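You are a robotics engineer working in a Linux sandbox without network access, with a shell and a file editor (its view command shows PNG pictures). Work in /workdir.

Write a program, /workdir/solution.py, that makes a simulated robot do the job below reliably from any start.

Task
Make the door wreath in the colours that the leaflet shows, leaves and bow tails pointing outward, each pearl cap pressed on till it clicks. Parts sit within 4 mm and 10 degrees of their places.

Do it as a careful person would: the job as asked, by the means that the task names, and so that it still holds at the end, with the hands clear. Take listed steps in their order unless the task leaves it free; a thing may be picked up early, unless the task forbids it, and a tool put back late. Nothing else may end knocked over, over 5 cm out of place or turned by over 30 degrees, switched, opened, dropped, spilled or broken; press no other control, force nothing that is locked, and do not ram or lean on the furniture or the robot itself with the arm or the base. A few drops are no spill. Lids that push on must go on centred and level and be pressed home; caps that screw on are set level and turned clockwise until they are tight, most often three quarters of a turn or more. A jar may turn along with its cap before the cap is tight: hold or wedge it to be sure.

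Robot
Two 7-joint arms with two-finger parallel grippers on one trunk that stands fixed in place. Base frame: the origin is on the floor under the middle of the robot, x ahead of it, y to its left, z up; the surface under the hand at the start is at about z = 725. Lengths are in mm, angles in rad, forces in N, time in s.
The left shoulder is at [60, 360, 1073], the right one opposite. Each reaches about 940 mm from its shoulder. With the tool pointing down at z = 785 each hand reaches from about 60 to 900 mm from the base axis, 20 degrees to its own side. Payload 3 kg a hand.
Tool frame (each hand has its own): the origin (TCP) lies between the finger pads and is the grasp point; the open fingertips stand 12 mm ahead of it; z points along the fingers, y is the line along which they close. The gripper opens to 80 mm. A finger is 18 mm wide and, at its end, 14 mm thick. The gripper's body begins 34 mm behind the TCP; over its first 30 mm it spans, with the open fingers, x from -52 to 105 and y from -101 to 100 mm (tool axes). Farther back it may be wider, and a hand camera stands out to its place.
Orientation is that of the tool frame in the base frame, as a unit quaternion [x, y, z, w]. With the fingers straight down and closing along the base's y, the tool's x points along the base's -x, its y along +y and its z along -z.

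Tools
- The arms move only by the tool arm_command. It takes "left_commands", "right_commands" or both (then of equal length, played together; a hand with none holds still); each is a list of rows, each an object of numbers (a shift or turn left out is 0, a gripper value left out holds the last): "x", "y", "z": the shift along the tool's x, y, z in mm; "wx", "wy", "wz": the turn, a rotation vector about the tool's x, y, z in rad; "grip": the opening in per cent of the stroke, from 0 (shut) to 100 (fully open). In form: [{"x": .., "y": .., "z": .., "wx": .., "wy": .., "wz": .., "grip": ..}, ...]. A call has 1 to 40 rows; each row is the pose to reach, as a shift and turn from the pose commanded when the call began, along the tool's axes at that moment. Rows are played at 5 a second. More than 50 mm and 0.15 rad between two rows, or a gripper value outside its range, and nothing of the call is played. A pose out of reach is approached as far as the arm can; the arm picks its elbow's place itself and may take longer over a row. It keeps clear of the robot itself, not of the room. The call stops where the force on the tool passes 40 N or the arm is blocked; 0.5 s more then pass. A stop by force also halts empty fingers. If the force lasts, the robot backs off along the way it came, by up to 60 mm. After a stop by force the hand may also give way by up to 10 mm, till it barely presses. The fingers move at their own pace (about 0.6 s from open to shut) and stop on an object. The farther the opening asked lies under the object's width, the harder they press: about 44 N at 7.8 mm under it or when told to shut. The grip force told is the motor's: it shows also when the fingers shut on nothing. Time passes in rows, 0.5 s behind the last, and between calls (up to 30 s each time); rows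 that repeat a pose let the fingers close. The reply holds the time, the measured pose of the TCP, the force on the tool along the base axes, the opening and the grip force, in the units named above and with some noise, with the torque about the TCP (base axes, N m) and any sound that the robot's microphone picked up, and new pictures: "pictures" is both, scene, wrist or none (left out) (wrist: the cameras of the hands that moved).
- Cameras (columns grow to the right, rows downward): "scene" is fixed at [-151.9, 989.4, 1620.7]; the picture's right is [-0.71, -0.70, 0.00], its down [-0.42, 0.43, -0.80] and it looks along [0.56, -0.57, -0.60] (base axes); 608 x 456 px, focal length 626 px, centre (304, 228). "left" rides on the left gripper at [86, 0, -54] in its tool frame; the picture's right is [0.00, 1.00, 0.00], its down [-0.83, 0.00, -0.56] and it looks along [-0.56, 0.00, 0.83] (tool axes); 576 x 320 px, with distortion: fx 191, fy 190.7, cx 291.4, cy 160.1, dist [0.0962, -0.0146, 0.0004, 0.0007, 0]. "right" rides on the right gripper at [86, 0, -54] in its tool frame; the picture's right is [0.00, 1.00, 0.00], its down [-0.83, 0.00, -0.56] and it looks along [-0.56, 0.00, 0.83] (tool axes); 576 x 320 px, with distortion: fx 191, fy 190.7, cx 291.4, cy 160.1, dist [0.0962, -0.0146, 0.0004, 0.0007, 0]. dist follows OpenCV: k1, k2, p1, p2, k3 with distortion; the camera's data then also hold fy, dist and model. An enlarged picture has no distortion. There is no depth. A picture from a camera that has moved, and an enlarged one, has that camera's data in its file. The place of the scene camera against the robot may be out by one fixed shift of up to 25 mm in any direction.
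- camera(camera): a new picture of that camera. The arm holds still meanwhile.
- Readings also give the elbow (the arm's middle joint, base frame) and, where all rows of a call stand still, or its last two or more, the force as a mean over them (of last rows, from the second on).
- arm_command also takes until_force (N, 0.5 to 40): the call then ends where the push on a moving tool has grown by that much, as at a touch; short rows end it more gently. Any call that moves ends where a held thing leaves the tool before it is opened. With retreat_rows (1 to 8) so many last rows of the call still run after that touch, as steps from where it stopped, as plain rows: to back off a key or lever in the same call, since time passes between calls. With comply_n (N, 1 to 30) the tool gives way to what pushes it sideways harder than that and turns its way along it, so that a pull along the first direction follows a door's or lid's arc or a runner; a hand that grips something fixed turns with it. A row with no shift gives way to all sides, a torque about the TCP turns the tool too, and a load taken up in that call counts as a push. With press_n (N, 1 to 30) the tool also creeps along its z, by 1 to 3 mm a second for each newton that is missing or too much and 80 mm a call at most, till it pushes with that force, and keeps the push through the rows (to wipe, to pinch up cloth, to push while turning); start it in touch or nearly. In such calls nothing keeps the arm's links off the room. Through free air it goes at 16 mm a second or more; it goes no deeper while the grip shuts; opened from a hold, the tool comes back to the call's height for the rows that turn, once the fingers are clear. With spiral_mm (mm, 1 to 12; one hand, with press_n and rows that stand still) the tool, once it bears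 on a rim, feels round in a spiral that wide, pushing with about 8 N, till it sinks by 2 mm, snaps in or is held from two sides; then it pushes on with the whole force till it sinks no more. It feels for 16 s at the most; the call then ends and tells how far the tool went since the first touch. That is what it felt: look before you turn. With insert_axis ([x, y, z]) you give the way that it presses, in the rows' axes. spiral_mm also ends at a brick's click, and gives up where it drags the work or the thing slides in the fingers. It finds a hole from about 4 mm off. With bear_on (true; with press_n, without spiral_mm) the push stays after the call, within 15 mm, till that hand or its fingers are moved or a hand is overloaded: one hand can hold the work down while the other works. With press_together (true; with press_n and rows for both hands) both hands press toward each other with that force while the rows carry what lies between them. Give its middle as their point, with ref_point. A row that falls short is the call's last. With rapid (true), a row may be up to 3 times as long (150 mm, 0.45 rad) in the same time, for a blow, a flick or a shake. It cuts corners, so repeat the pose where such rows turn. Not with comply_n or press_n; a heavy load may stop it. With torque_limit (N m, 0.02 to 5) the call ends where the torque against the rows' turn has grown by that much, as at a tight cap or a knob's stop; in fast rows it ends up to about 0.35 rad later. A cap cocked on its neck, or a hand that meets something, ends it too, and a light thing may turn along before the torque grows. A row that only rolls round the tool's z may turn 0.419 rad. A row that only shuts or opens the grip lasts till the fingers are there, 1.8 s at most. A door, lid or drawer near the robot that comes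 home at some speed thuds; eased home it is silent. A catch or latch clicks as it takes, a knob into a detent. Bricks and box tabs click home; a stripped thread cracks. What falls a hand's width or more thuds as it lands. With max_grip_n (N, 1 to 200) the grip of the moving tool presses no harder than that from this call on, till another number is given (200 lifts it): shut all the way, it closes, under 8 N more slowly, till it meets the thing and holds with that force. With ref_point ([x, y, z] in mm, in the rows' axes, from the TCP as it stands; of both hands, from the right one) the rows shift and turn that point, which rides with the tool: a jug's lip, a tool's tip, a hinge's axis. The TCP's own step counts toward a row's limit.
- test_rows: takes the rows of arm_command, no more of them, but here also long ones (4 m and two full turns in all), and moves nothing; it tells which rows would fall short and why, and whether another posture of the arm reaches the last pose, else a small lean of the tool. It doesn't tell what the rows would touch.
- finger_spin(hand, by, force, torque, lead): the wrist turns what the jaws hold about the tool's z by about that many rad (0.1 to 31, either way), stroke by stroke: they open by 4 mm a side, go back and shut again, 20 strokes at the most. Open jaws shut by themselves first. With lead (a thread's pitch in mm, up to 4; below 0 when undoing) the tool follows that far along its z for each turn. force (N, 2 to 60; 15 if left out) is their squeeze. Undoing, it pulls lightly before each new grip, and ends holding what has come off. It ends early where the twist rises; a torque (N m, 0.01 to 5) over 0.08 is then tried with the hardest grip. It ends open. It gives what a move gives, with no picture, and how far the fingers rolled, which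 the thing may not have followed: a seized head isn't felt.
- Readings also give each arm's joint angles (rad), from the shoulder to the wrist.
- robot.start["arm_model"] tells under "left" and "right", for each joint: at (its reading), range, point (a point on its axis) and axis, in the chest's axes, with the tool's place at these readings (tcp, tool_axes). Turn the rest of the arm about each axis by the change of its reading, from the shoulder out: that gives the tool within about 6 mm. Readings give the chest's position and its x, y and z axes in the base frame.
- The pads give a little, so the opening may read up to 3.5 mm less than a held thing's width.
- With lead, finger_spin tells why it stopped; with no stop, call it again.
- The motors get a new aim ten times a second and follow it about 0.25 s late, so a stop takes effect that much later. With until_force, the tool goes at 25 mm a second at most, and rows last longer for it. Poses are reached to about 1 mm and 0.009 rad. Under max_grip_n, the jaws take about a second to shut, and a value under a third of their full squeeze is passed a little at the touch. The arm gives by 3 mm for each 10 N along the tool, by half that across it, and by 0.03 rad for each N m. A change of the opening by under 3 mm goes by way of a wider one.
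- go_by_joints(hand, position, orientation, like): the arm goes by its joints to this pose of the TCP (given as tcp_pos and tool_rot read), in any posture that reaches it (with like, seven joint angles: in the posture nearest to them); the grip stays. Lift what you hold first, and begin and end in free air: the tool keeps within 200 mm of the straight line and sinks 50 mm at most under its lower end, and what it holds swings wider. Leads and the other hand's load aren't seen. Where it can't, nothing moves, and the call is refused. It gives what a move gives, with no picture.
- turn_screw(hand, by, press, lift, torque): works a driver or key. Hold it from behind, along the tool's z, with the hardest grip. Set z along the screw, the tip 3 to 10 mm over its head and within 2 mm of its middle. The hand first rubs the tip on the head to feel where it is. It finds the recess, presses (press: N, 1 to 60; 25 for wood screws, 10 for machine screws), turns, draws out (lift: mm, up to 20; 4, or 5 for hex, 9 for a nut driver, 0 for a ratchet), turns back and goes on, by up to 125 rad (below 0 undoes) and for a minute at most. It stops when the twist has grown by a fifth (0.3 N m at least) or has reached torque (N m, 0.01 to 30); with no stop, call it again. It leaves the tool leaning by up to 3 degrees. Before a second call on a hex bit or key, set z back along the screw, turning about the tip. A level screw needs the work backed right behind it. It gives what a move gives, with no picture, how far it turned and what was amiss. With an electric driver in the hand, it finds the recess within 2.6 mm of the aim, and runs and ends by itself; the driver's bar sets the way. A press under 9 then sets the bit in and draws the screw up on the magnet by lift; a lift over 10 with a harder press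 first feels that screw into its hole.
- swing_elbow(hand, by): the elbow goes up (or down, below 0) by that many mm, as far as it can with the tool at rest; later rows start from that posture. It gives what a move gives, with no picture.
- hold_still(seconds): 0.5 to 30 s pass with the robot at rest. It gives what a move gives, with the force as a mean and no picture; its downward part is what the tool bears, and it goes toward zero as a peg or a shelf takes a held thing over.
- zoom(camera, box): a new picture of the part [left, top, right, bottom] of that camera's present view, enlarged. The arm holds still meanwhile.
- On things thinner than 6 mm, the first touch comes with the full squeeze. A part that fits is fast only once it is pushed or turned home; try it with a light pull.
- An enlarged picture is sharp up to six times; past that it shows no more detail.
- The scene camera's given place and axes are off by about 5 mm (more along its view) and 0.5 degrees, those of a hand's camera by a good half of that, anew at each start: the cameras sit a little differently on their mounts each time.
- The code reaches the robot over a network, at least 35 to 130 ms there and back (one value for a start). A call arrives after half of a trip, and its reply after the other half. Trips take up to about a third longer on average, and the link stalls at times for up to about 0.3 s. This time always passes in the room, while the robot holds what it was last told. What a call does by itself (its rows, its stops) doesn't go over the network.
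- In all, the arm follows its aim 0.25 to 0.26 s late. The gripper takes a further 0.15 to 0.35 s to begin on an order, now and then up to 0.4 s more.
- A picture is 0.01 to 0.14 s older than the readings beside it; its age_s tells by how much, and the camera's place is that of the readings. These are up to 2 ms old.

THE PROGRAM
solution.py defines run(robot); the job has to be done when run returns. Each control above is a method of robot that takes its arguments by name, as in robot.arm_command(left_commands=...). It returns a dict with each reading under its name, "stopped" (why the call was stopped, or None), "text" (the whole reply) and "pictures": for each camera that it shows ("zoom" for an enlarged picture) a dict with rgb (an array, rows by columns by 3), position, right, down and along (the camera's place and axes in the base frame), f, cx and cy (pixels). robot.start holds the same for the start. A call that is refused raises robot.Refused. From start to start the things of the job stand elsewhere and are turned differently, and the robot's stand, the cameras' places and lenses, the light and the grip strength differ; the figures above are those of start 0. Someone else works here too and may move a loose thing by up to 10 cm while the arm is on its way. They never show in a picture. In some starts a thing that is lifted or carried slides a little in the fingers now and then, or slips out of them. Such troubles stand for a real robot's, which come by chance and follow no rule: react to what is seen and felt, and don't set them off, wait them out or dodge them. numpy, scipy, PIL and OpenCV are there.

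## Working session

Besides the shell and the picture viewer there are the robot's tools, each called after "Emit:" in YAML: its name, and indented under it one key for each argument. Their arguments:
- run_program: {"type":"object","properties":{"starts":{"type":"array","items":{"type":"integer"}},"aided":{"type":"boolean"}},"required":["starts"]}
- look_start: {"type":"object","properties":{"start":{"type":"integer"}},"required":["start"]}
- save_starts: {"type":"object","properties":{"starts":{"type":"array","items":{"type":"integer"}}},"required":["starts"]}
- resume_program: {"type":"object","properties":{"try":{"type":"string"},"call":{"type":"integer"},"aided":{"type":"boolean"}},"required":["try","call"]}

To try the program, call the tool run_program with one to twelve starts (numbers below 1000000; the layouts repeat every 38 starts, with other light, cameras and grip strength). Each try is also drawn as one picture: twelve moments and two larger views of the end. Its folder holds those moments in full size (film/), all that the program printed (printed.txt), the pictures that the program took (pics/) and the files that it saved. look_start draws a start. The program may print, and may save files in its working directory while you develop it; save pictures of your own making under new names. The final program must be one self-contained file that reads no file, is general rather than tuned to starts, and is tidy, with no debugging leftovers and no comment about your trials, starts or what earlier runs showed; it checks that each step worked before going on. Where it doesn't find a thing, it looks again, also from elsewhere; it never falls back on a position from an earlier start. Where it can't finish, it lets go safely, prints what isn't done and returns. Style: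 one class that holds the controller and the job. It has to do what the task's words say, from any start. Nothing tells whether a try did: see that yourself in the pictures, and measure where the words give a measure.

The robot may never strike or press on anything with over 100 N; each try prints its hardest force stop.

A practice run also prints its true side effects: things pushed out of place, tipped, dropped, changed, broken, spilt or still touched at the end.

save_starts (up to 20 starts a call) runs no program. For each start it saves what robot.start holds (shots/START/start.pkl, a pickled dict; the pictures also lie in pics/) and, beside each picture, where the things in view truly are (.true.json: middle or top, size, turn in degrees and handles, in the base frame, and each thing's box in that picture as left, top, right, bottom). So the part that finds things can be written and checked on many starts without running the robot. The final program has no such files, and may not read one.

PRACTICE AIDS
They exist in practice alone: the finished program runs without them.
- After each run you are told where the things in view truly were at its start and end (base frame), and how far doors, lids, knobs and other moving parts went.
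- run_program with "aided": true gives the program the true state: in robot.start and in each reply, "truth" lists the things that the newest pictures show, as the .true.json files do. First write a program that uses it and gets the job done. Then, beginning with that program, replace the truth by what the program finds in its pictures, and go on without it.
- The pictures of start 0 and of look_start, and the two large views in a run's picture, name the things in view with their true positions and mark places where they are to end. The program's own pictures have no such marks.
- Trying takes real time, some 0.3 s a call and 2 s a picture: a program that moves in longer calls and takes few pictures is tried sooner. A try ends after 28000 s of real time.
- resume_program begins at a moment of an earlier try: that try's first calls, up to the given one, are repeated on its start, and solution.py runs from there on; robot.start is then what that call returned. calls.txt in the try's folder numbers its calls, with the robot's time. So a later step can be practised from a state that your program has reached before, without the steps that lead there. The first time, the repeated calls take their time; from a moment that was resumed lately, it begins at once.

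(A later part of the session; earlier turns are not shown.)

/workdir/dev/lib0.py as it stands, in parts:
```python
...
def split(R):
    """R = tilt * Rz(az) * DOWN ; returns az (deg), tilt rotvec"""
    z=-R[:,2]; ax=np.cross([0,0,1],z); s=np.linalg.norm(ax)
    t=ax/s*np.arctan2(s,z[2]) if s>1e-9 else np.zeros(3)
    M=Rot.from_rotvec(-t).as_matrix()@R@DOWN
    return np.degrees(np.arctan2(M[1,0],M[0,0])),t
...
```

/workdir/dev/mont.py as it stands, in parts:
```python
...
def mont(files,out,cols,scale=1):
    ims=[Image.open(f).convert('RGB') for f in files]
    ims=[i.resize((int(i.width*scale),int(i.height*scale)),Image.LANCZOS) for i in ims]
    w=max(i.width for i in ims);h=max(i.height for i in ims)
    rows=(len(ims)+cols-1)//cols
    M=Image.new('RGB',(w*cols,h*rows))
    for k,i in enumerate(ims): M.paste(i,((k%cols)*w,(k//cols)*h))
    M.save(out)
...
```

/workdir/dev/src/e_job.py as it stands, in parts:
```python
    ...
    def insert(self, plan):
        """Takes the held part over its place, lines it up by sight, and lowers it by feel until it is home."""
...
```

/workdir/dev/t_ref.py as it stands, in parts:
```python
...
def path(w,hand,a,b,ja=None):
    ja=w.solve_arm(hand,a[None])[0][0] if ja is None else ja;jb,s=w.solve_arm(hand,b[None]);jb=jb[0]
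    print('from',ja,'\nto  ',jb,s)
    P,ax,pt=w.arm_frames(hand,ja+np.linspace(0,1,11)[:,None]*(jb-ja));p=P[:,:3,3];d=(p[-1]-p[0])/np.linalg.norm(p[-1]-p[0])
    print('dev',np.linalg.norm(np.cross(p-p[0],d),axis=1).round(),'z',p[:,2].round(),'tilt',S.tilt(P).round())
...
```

View /workdir/dev/m2.png

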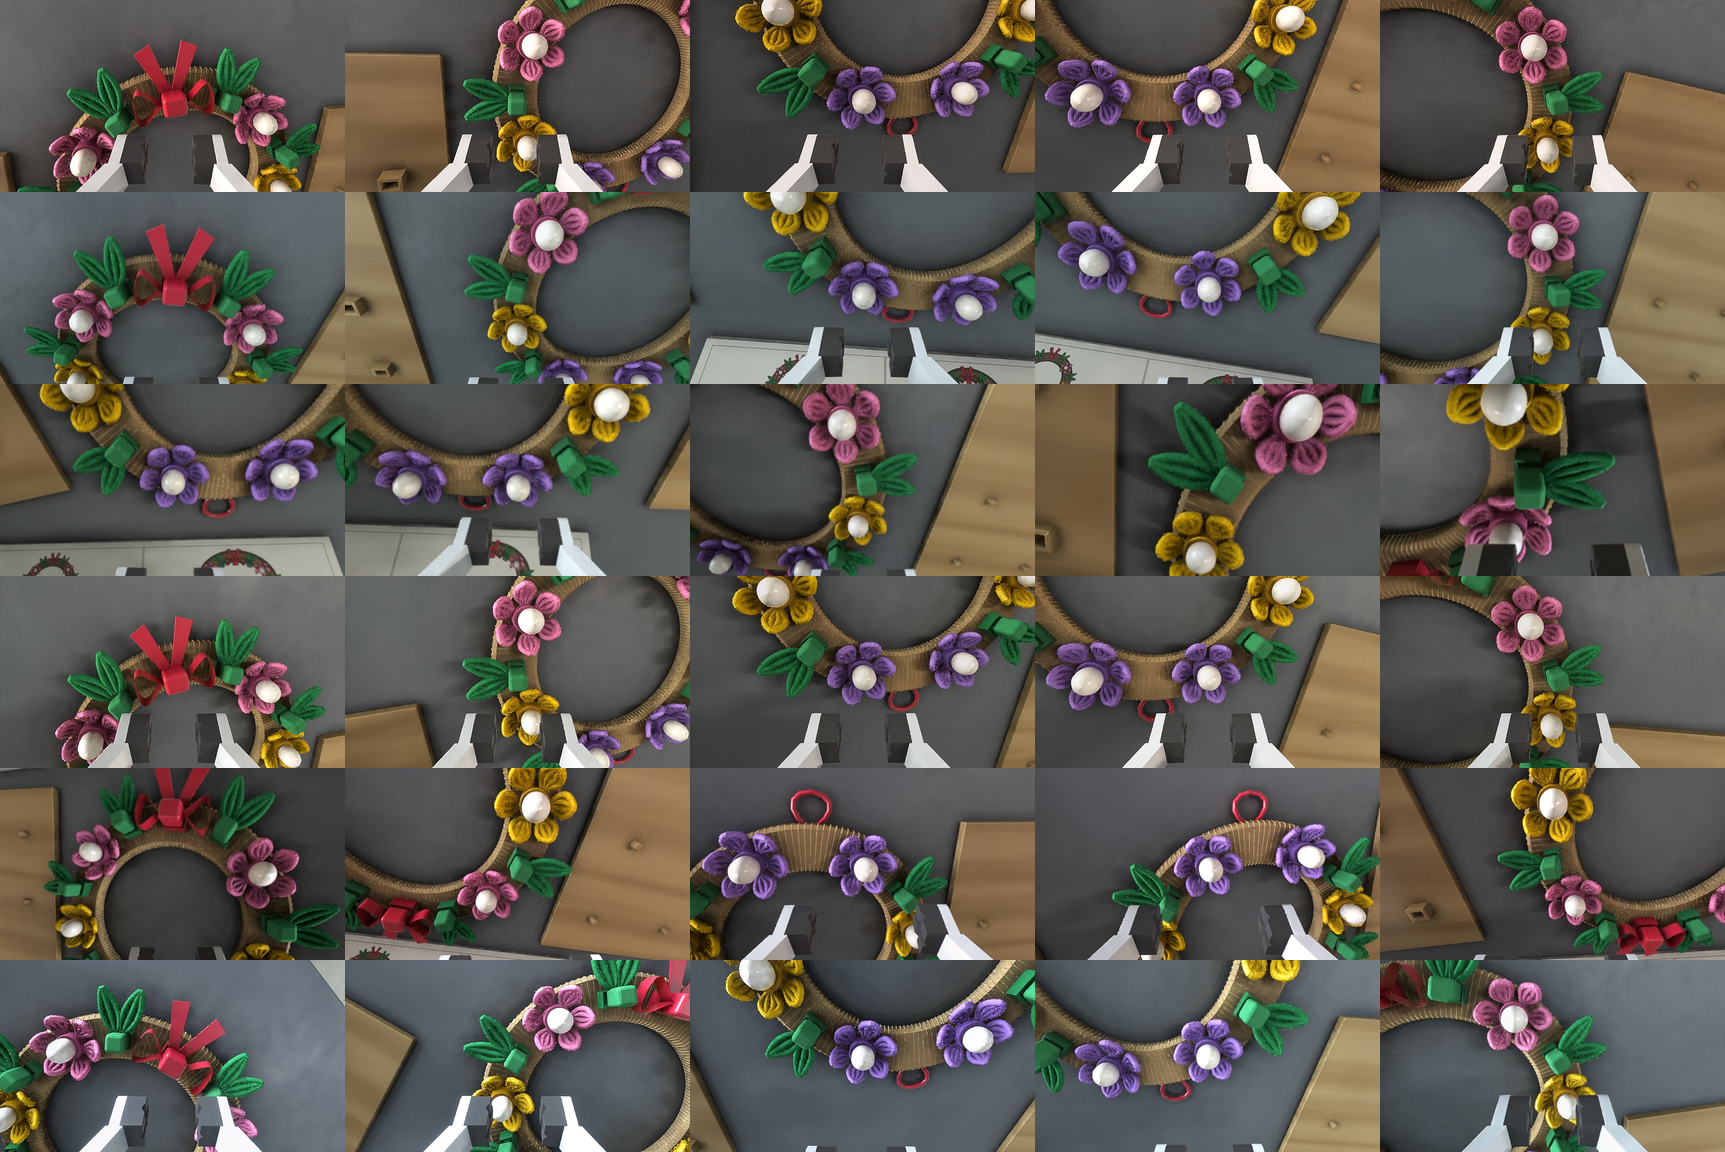

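View /workdir/dev/m3.png

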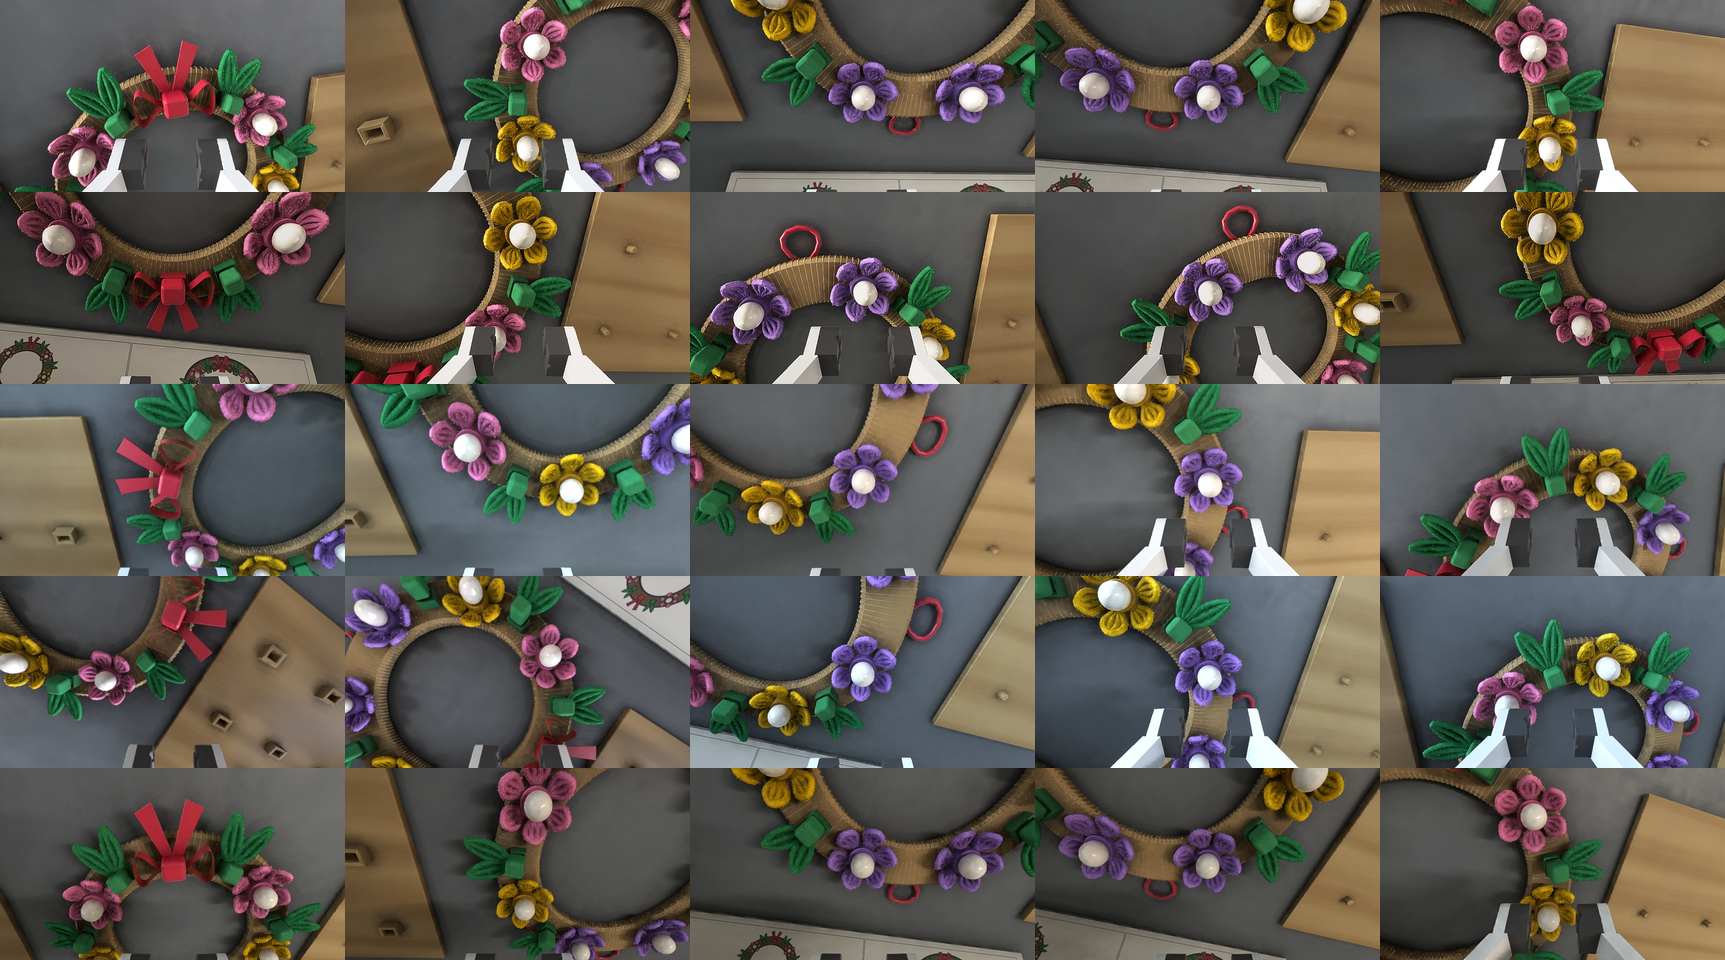

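View /workdir/runs/035_start322/film.png

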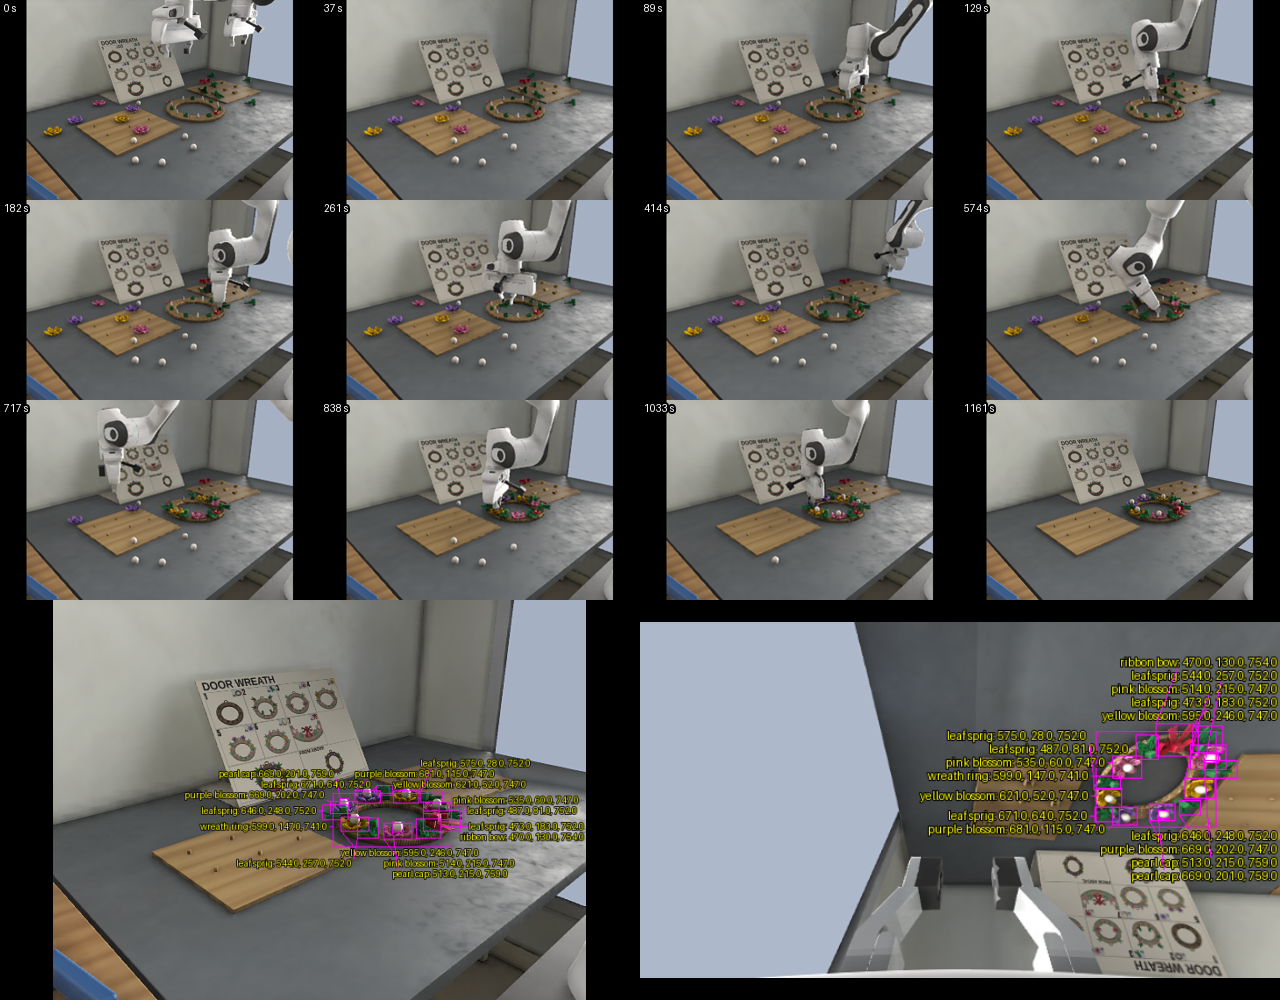

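```bash
cd /workdir; cat > dev/t_end.py <<'E'
import numpy as np
# start: ring(x,y,yaw); blossoms P,Y,U,U,Y,P (x,y); leaves (x,y,yaw); bow; two pearls
D={
311:("646 141 -92","573 222 652 44 724 182 722 96 658 239 568 65","528 196 63 603 27 165 610 258 11 709 232 -40 524 94 114 704 47 -143","516 145 -92","724 182 722 96"),
312:("637 96 -88","564 16 644 194 715 55 712 142 650 -1 559 172","695 191 -37 601 -20 169 700 5 -140 515 144 66 518 41 117 594 210 15","508 92 -88","564 16 715 55"),
313:("655 129 -90","578 52 663 227 731 86 732 173 663 32 579 208","615 245 13 615 14 167 715 37 -142 534 181 64 534 78 116 715 222 -39","524 130 -90","579 52 731 86"),
314:("491 139 103","583 79 461 232 406 164 426 80 504 42 547 231","619 115 -103 504 260 0 555 35 -154 411 216 51 453 35 154 596 215 -51","618 167 102","547 232 504 42"),
315:("675 75 -98","612 164 670 -22 757 108 745 22 698 171 588 9","652 196 4 564 144 56 721 -25 -150 549 43 107 748 159 -47 619 -33 159","547 95 -99","589 10 757 108"),
316:("669 78 -90","592 0 678 -20 747 121 745 34 678 176 594 157","630 194 12 548 28 115 550 131 64 628 -37 167 730 171 -39 729 -15 -142","538 79 -90","745 34 746 121"),
317:("654 30 -90","579 110 664 128 732 74 731 -13 663 -67 579 -47","534 82 64 615 146 13 534 -20 115 715 123 -39 714 -62 -142 614 -84 167","524 31 -90","731 -13 664 128"),
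318:("457 94 92","529 174 445 191 382 48 379 134 451 -4 536 19","501 -20 -165 393 184 41 400 -1 143 493 211 -11 575 149 -62 579 47 -114","588 98 92","445 191 379 134"),
319:("602 11 -1","679 -66 700 18 646 86 559 88 504 20 523 -64","652 -110 -155 510 72 51 486 -28 102 695 70 -52 717 -30 -103 549 -109 154","600 -119 -1","504 20 523 -64"),
320:("670 72 -89","595 -6 677 170 747 31 746 117 680 -25 593 150","729 166 -38 550 19 116 731 -19 -141 549 122 65 629 188 14 632 -43 168","540 71 -90","746 117 677 170"),
321:("625 137 -92","552 218 637 235 700 92 704 179 631 40 547 62","507 193 63 589 255 11 689 228 -40 582 24 165 503 91 114 683 44 -143","496 142 -92","552 218 700 92"),
322:("599 147 -82","535 60 621 52 681 115 669 202 595 246 514 215","646 248 -31 671 64 -134 487 81 123 575 28 175 473 183 72 544 257 21","470 130 -83","513 215 669 201"),
323:("715 87 -92","636 11 720 -11 792 128 790 42 726 185 641 168","778 178 -40 593 40 114 772 -7 -143 596 143 62 679 204 11 671 -27 165","585 92 -92","726 185 793 128"),
324:("658 29 -89","582 -49 668 -68 735 -12 733 74 666 128 581 107","538 -23 116 619 -86 168 719 -62 -141 537 80 65 717 123 -38 617 145 13","527 28 -89","665 127 735 -13"),
325:("562 141 -80","474 206 554 239 644 111 630 197 587 47 500 51","606 243 -29 503 249 23 637 60 -132 452 70 125 542 21 177 435 172 74","434 120 -80","630 197 554 239"),
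326:("624 63 87","696 -20 621 161 550 109 546 23 610 -35 704 137","741 5 -119 670 175 -16 747 107 -67 559 -27 138 569 158 36 657 -55 -170","755 55 87","696 -20 550 110"),
327:("537 37 -76","482 -56 569 -54 600 98 621 14 521 134 443 95","407 58 78 432 -41 130 573 142 -24 526 -84 -179 618 -37 -127 469 140 27","411 6 -76","444 95 600 99"),
328:("653 28 -90","576 107 661 127 729 -15 729 72 661 -69 577 -50","532 -23 116 713 -64 -141 613 144 13 613 -87 167 713 121 -39 533 81 64","523 29 -90","577 107 729 -15"),
329:("659 50 98","745 -18 664 -49 590 -4 578 82 637 144 724 137","612 -51 149 587 132 46 715 -60 -159 772 116 -56 683 169 -5 786 15 -108","788 67 98","664 -49 578 82"),
330:("587 31 -12","646 -60 493 60 645 96 560 115 683 19 494 -27","691 -32 -115 690 70 -64 611 -97 -167 511 -76 142 508 109 39 465 17 91","558 -97 -12","645 97 683 19"),
331:("686 122 6","771 55 782 141 720 203 634 194 587 121 616 39","587 172 58 771 192 -45 804 94 -97 647 -3 160 575 70 109 749 8 -148","699 -7 6","634 193 720 203"),
332:("649 146 -80","587 57 641 245 717 203 731 116 674 52 561 211","628 26 177 723 65 -132 539 76 125 693 248 -29 590 254 22 522 178 74","521 126 -81","674 52 717 202")}
W=lambda a:(a+180)%360-180
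for s,v in D.items():
    r,b,l,bow,p=[np.array(x.split(),float) for x in v];b=b.reshape(-1,2);l=l.reshape(-1,3);p=p.reshape(-1,2)
    out=r[2]-90;u=lambda a:np.array([np.cos(np.radians(a)),np.sin(np.radians(a))])
    c=r[:2]+13.5*u(out)
    def near(q,steps,R):
        d=[np.linalg.norm(q-c-R*u(out+k*360/14)) for k in steps];i=int(np.argmin(d));return steps[i],d[i]
    B=[near(q,[2,-2,4,-4,6,-6],100) for q in b];L=[near(q[:2],[1,-1,3,-3,5,-5],119) for q in l]
    ly=max(abs(W(q[2]-(r[2]+180+k*360/14))) for q,(k,_) in zip(l,L))
    print(s,'steps',[abs(k) for k,_ in B],len({k for k,_ in B+L}),'blossom %.1f leaf %.1f/%.1f deg bow %.1f/%.0f deg pearl %.1f'%(max(d for _,d in B),max(d for _,d in L),ly,near(bow[:2],[0],116.5)[1],abs(W(bow[2]-r[2])),max(near(q,[2,-2,4,-4,6,-6],100)[1] for q in p)))
E
python dev/t_end.py; python - <<'E'
import re,glob,json
L=[l.split() for l in open('/workdir/runs/035_start322/calls.txt')]
s=''.join({'arm_command':'a','go_by_joints':'g','hold_still':'h','zoom':'z','camera':'c'}[l[3]] for l in L);print(s)
import numpy as np
from PIL import Image
import sys;sys.path.insert(0,'/workdir/dev');from mont import mont
F=[]
for st in range(323,333):
    fs=sorted(glob.glob('/workdir/runs/035_start%d/pics/*zoom.png'%st));F.append(fs[14])
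mont(F,'/workdir/dev/m1.png',4,0.75)
E
```

```text
311 steps [2, 4, 6, 6, 4, 2] 12 blossom 1.4 leaf 1.2/0.7 deg bow 0.5/0 deg pearl 1.4
312 steps [2, 4, 6, 6, 4, 2] 12 blossom 1.7 leaf 1.3/0.7 deg bow 1.1/0 deg pearl 0.8
313 steps [2, 4, 6, 6, 4, 2] 12 blossom 1.7 leaf 1.2/0.6 deg bow 1.4/0 deg pearl 1.2
314 steps [2, 4, 6, 6, 4, 2] 12 blossom 1.3 leaf 1.8/0.6 deg bow 1.3/1 deg pearl 0.4
315 steps [2, 4, 6, 6, 4, 2] 12 blossom 1.6 leaf 2.4/0.9 deg bow 2.0/1 deg pearl 1.9
316 steps [2, 4, 6, 6, 4, 2] 12 blossom 1.5 leaf 2.2/0.9 deg bow 1.4/0 deg pearl 0.9
317 steps [2, 4, 6, 6, 4, 2] 12 blossom 2.0 leaf 2.0/0.7 deg bow 1.0/0 deg pearl 1.3
318 steps [2, 4, 6, 6, 4, 2] 12 blossom 1.3 leaf 1.2/0.4 deg bow 1.2/0 deg pearl 0.7
319 steps [2, 4, 6, 6, 4, 2] 12 blossom 1.6 leaf 1.3/0.9 deg bow 0.3/0 deg pearl 1.6
320 steps [2, 4, 6, 6, 4, 2] 12 blossom 1.6 leaf 1.7/0.7 deg bow 1.3/1 deg pearl 0.4
321 steps [2, 4, 6, 6, 4, 2] 12 blossom 1.6 leaf 2.2/0.7 deg bow 1.0/0 deg pearl 1.0
322 steps [2, 4, 6, 6, 4, 2] 12 blossom 1.5 leaf 2.0/0.7 deg bow 1.1/1 deg pearl 1.1
323 steps [2, 4, 6, 6, 4, 2] 12 blossom 1.4 leaf 1.2/0.6 deg bow 0.5/0 deg pearl 1.4
324 steps [2, 4, 6, 6, 4, 2] 12 blossom 2.1 leaf 2.0/0.9 deg bow 1.6/0 deg pearl 0.4
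325 steps [2, 4, 6, 6, 4, 2] 12 blossom 1.2 leaf 1.4/0.7 deg bow 1.6/0 deg pearl 0.6
326 steps [2, 4, 6, 6, 4, 2] 12 blossom 1.4 leaf 1.8/0.4 deg bow 1.7/0 deg pearl 1.0
327 steps [2, 4, 6, 6, 4, 2] 12 blossom 1.6 leaf 1.6/0.6 deg bow 0.5/0 deg pearl 1.6
328 steps [2, 4, 6, 6, 4, 2] 12 blossom 1.7 leaf 1.5/0.4 deg bow 1.0/0 deg pearl 0.8
329 steps [2, 4, 6, 6, 4, 2] 12 blossom 1.3 leaf 2.0/0.6 deg bow 1.1/0 deg pearl 1.2
330 steps [2, 4, 6, 6, 4, 2] 12 blossom 1.8 leaf 1.6/0.7 deg bow 2.1/0 deg pearl 1.2
331 steps [2, 4, 6, 6, 4, 2] 12 blossom 1.2 leaf 1.6/0.6 deg bow 0.7/0 deg pearl 1.2
332 steps [2, 4, 6, 6, 4, 2] 12 blossom 1.5 leaf 2.3/0.9 deg bow 2.6/1 deg pearl 0.7
gghcghcghcghcghcghcghcghcghcggghcghcghcghcghcghcghzghzghzghzghzgghzghzgghzghzghzghzghzghzghzghzghzghzaghzaaaghzhzaaaahzghzghzaghzaaaggaaaagghzghzaghzaaaghzhzaaaahzgghzghzaggghzaaaghzhzaaaahzgghzghzaghzaaaghzhzaaaahzghzghzaghzaaagghzhzaaaahzghzghzaghzaaaaggaaaagghzghzaghzaaaghzhzaaaahzghzghzaghzaaagghzhzaaaahzgghzghzagghzaaaggaaaaghzghzaghzaaaghzhzaaahaaahzgghzghzaghzaaaghzhzaaaahzghzghzaghzaaagghzhzaaaahzghzghzaghzaaaghzhzaaaahzghzghzaghzaaaghzhzaaaahzghzgghzaggghzaaaghzhzaaahaaaahzghzghzaghzaaagghzhzaaahaaaahzghzgghzaghzaaagghzhzaaahaaaahzghzghzaghzaaaghzhzaaahaaaahzghzghzaggghzaaagghzhzaaahaaaahzghzghzaghzaaagghzhzaaahaaaahzgghzghzaghzaaagghzhzaaaahzggghzghzghzghzghzgg
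```

View /workdir/dev/m1.png

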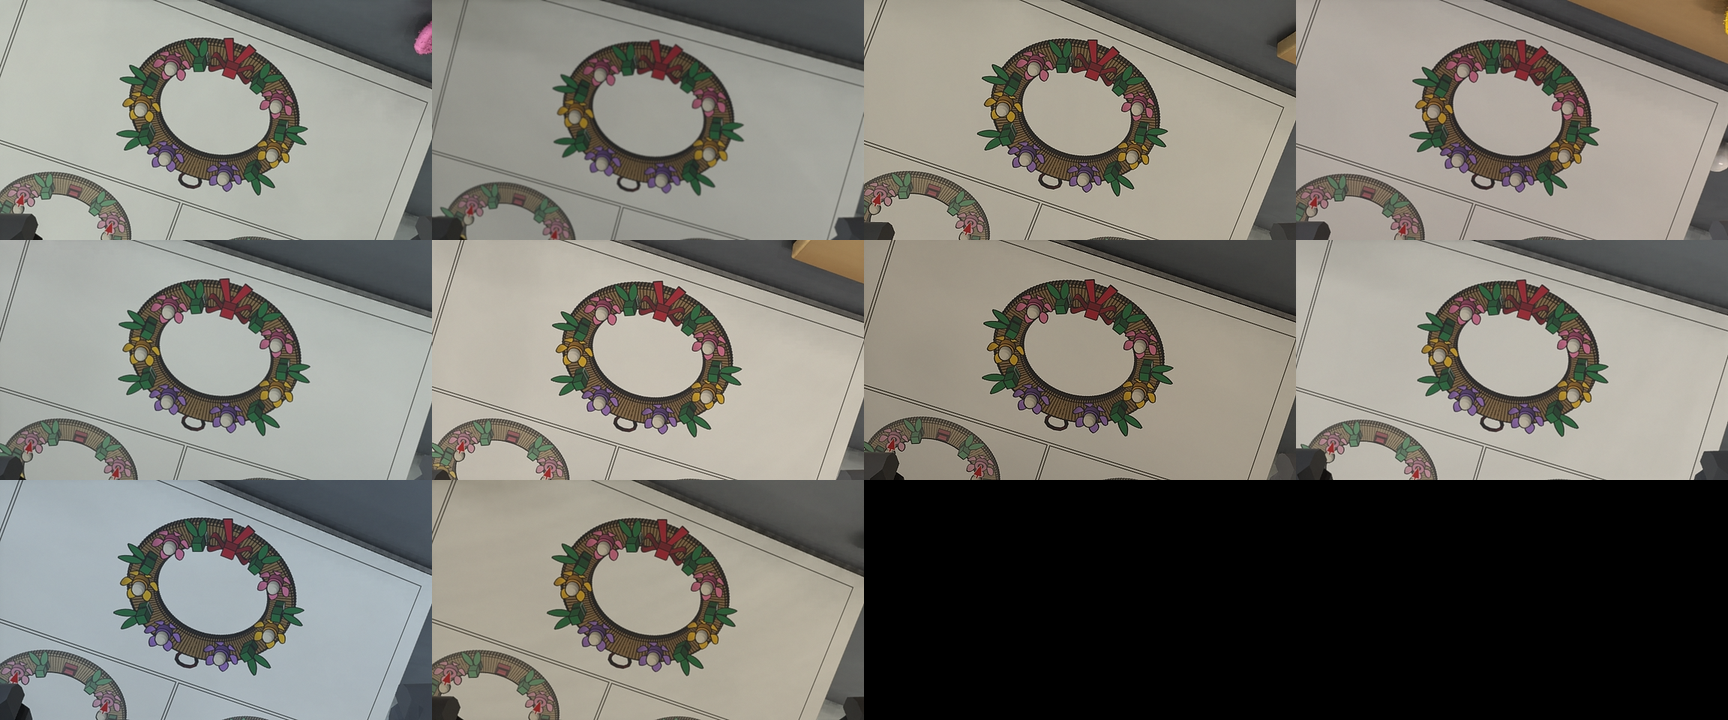

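```bash
cd /workdir; cmp solution.py runs/035_start332/solution.py && cmp solution.py runs/034_start311/solution.py && echo "identical to the tested file"; grep -nE "open\(|pickle|imwrite|imread|truth|trace|time\.sleep|TODO" solution.py; grep -nE "^(import|from|class|def run)" solution.py; grep -n "#" solution.py; awk 'length>120' solution.py | wc -l; cat runs/03[45]_*/printed.txt | sed 's/^[a-z]* [a-z]*: //' | sort | uniq -c; for k in slipped "0 mm wide" "isn't where" "seem to be home"; do echo "$k: $(grep -l "$k" runs/03[45]_*/printed.txt | wc -l) tries"; done
```

```text
identical to the tested file
10:from contextlib import suppress
11:from functools import cache
12:from types import SimpleNamespace as Record
14:import cv2
15:import numpy as np
16:from scipy import ndimage
17:from scipy.spatial import ConvexHull, cKDTree
18:from scipy.spatial.transform import Rotation
272:class WreathMaker:
1806:def run(robot):
292:    # ---- moving the arms ----
538:    # ---- pictures ----
614:    # ---- finding outlines ----
845:    # ---- the map of the table ----
1056:    # ---- planning ----
1257:    # ---- taking stock ----
1415:    # ---- handling parts ----
1648:    # ---- the job ----
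0
     22 The wreath is done.
      3 it doesn't seem to be home
      7 it isn't where it was
     10 it slipped in the fingers
      2 the grip is 0 mm wide
      1 the ring doesn't look as expected
slipped: 6 tries
0 mm wide: 2 tries
isn't where: 4 tries
seem to be home: 3 tries
```

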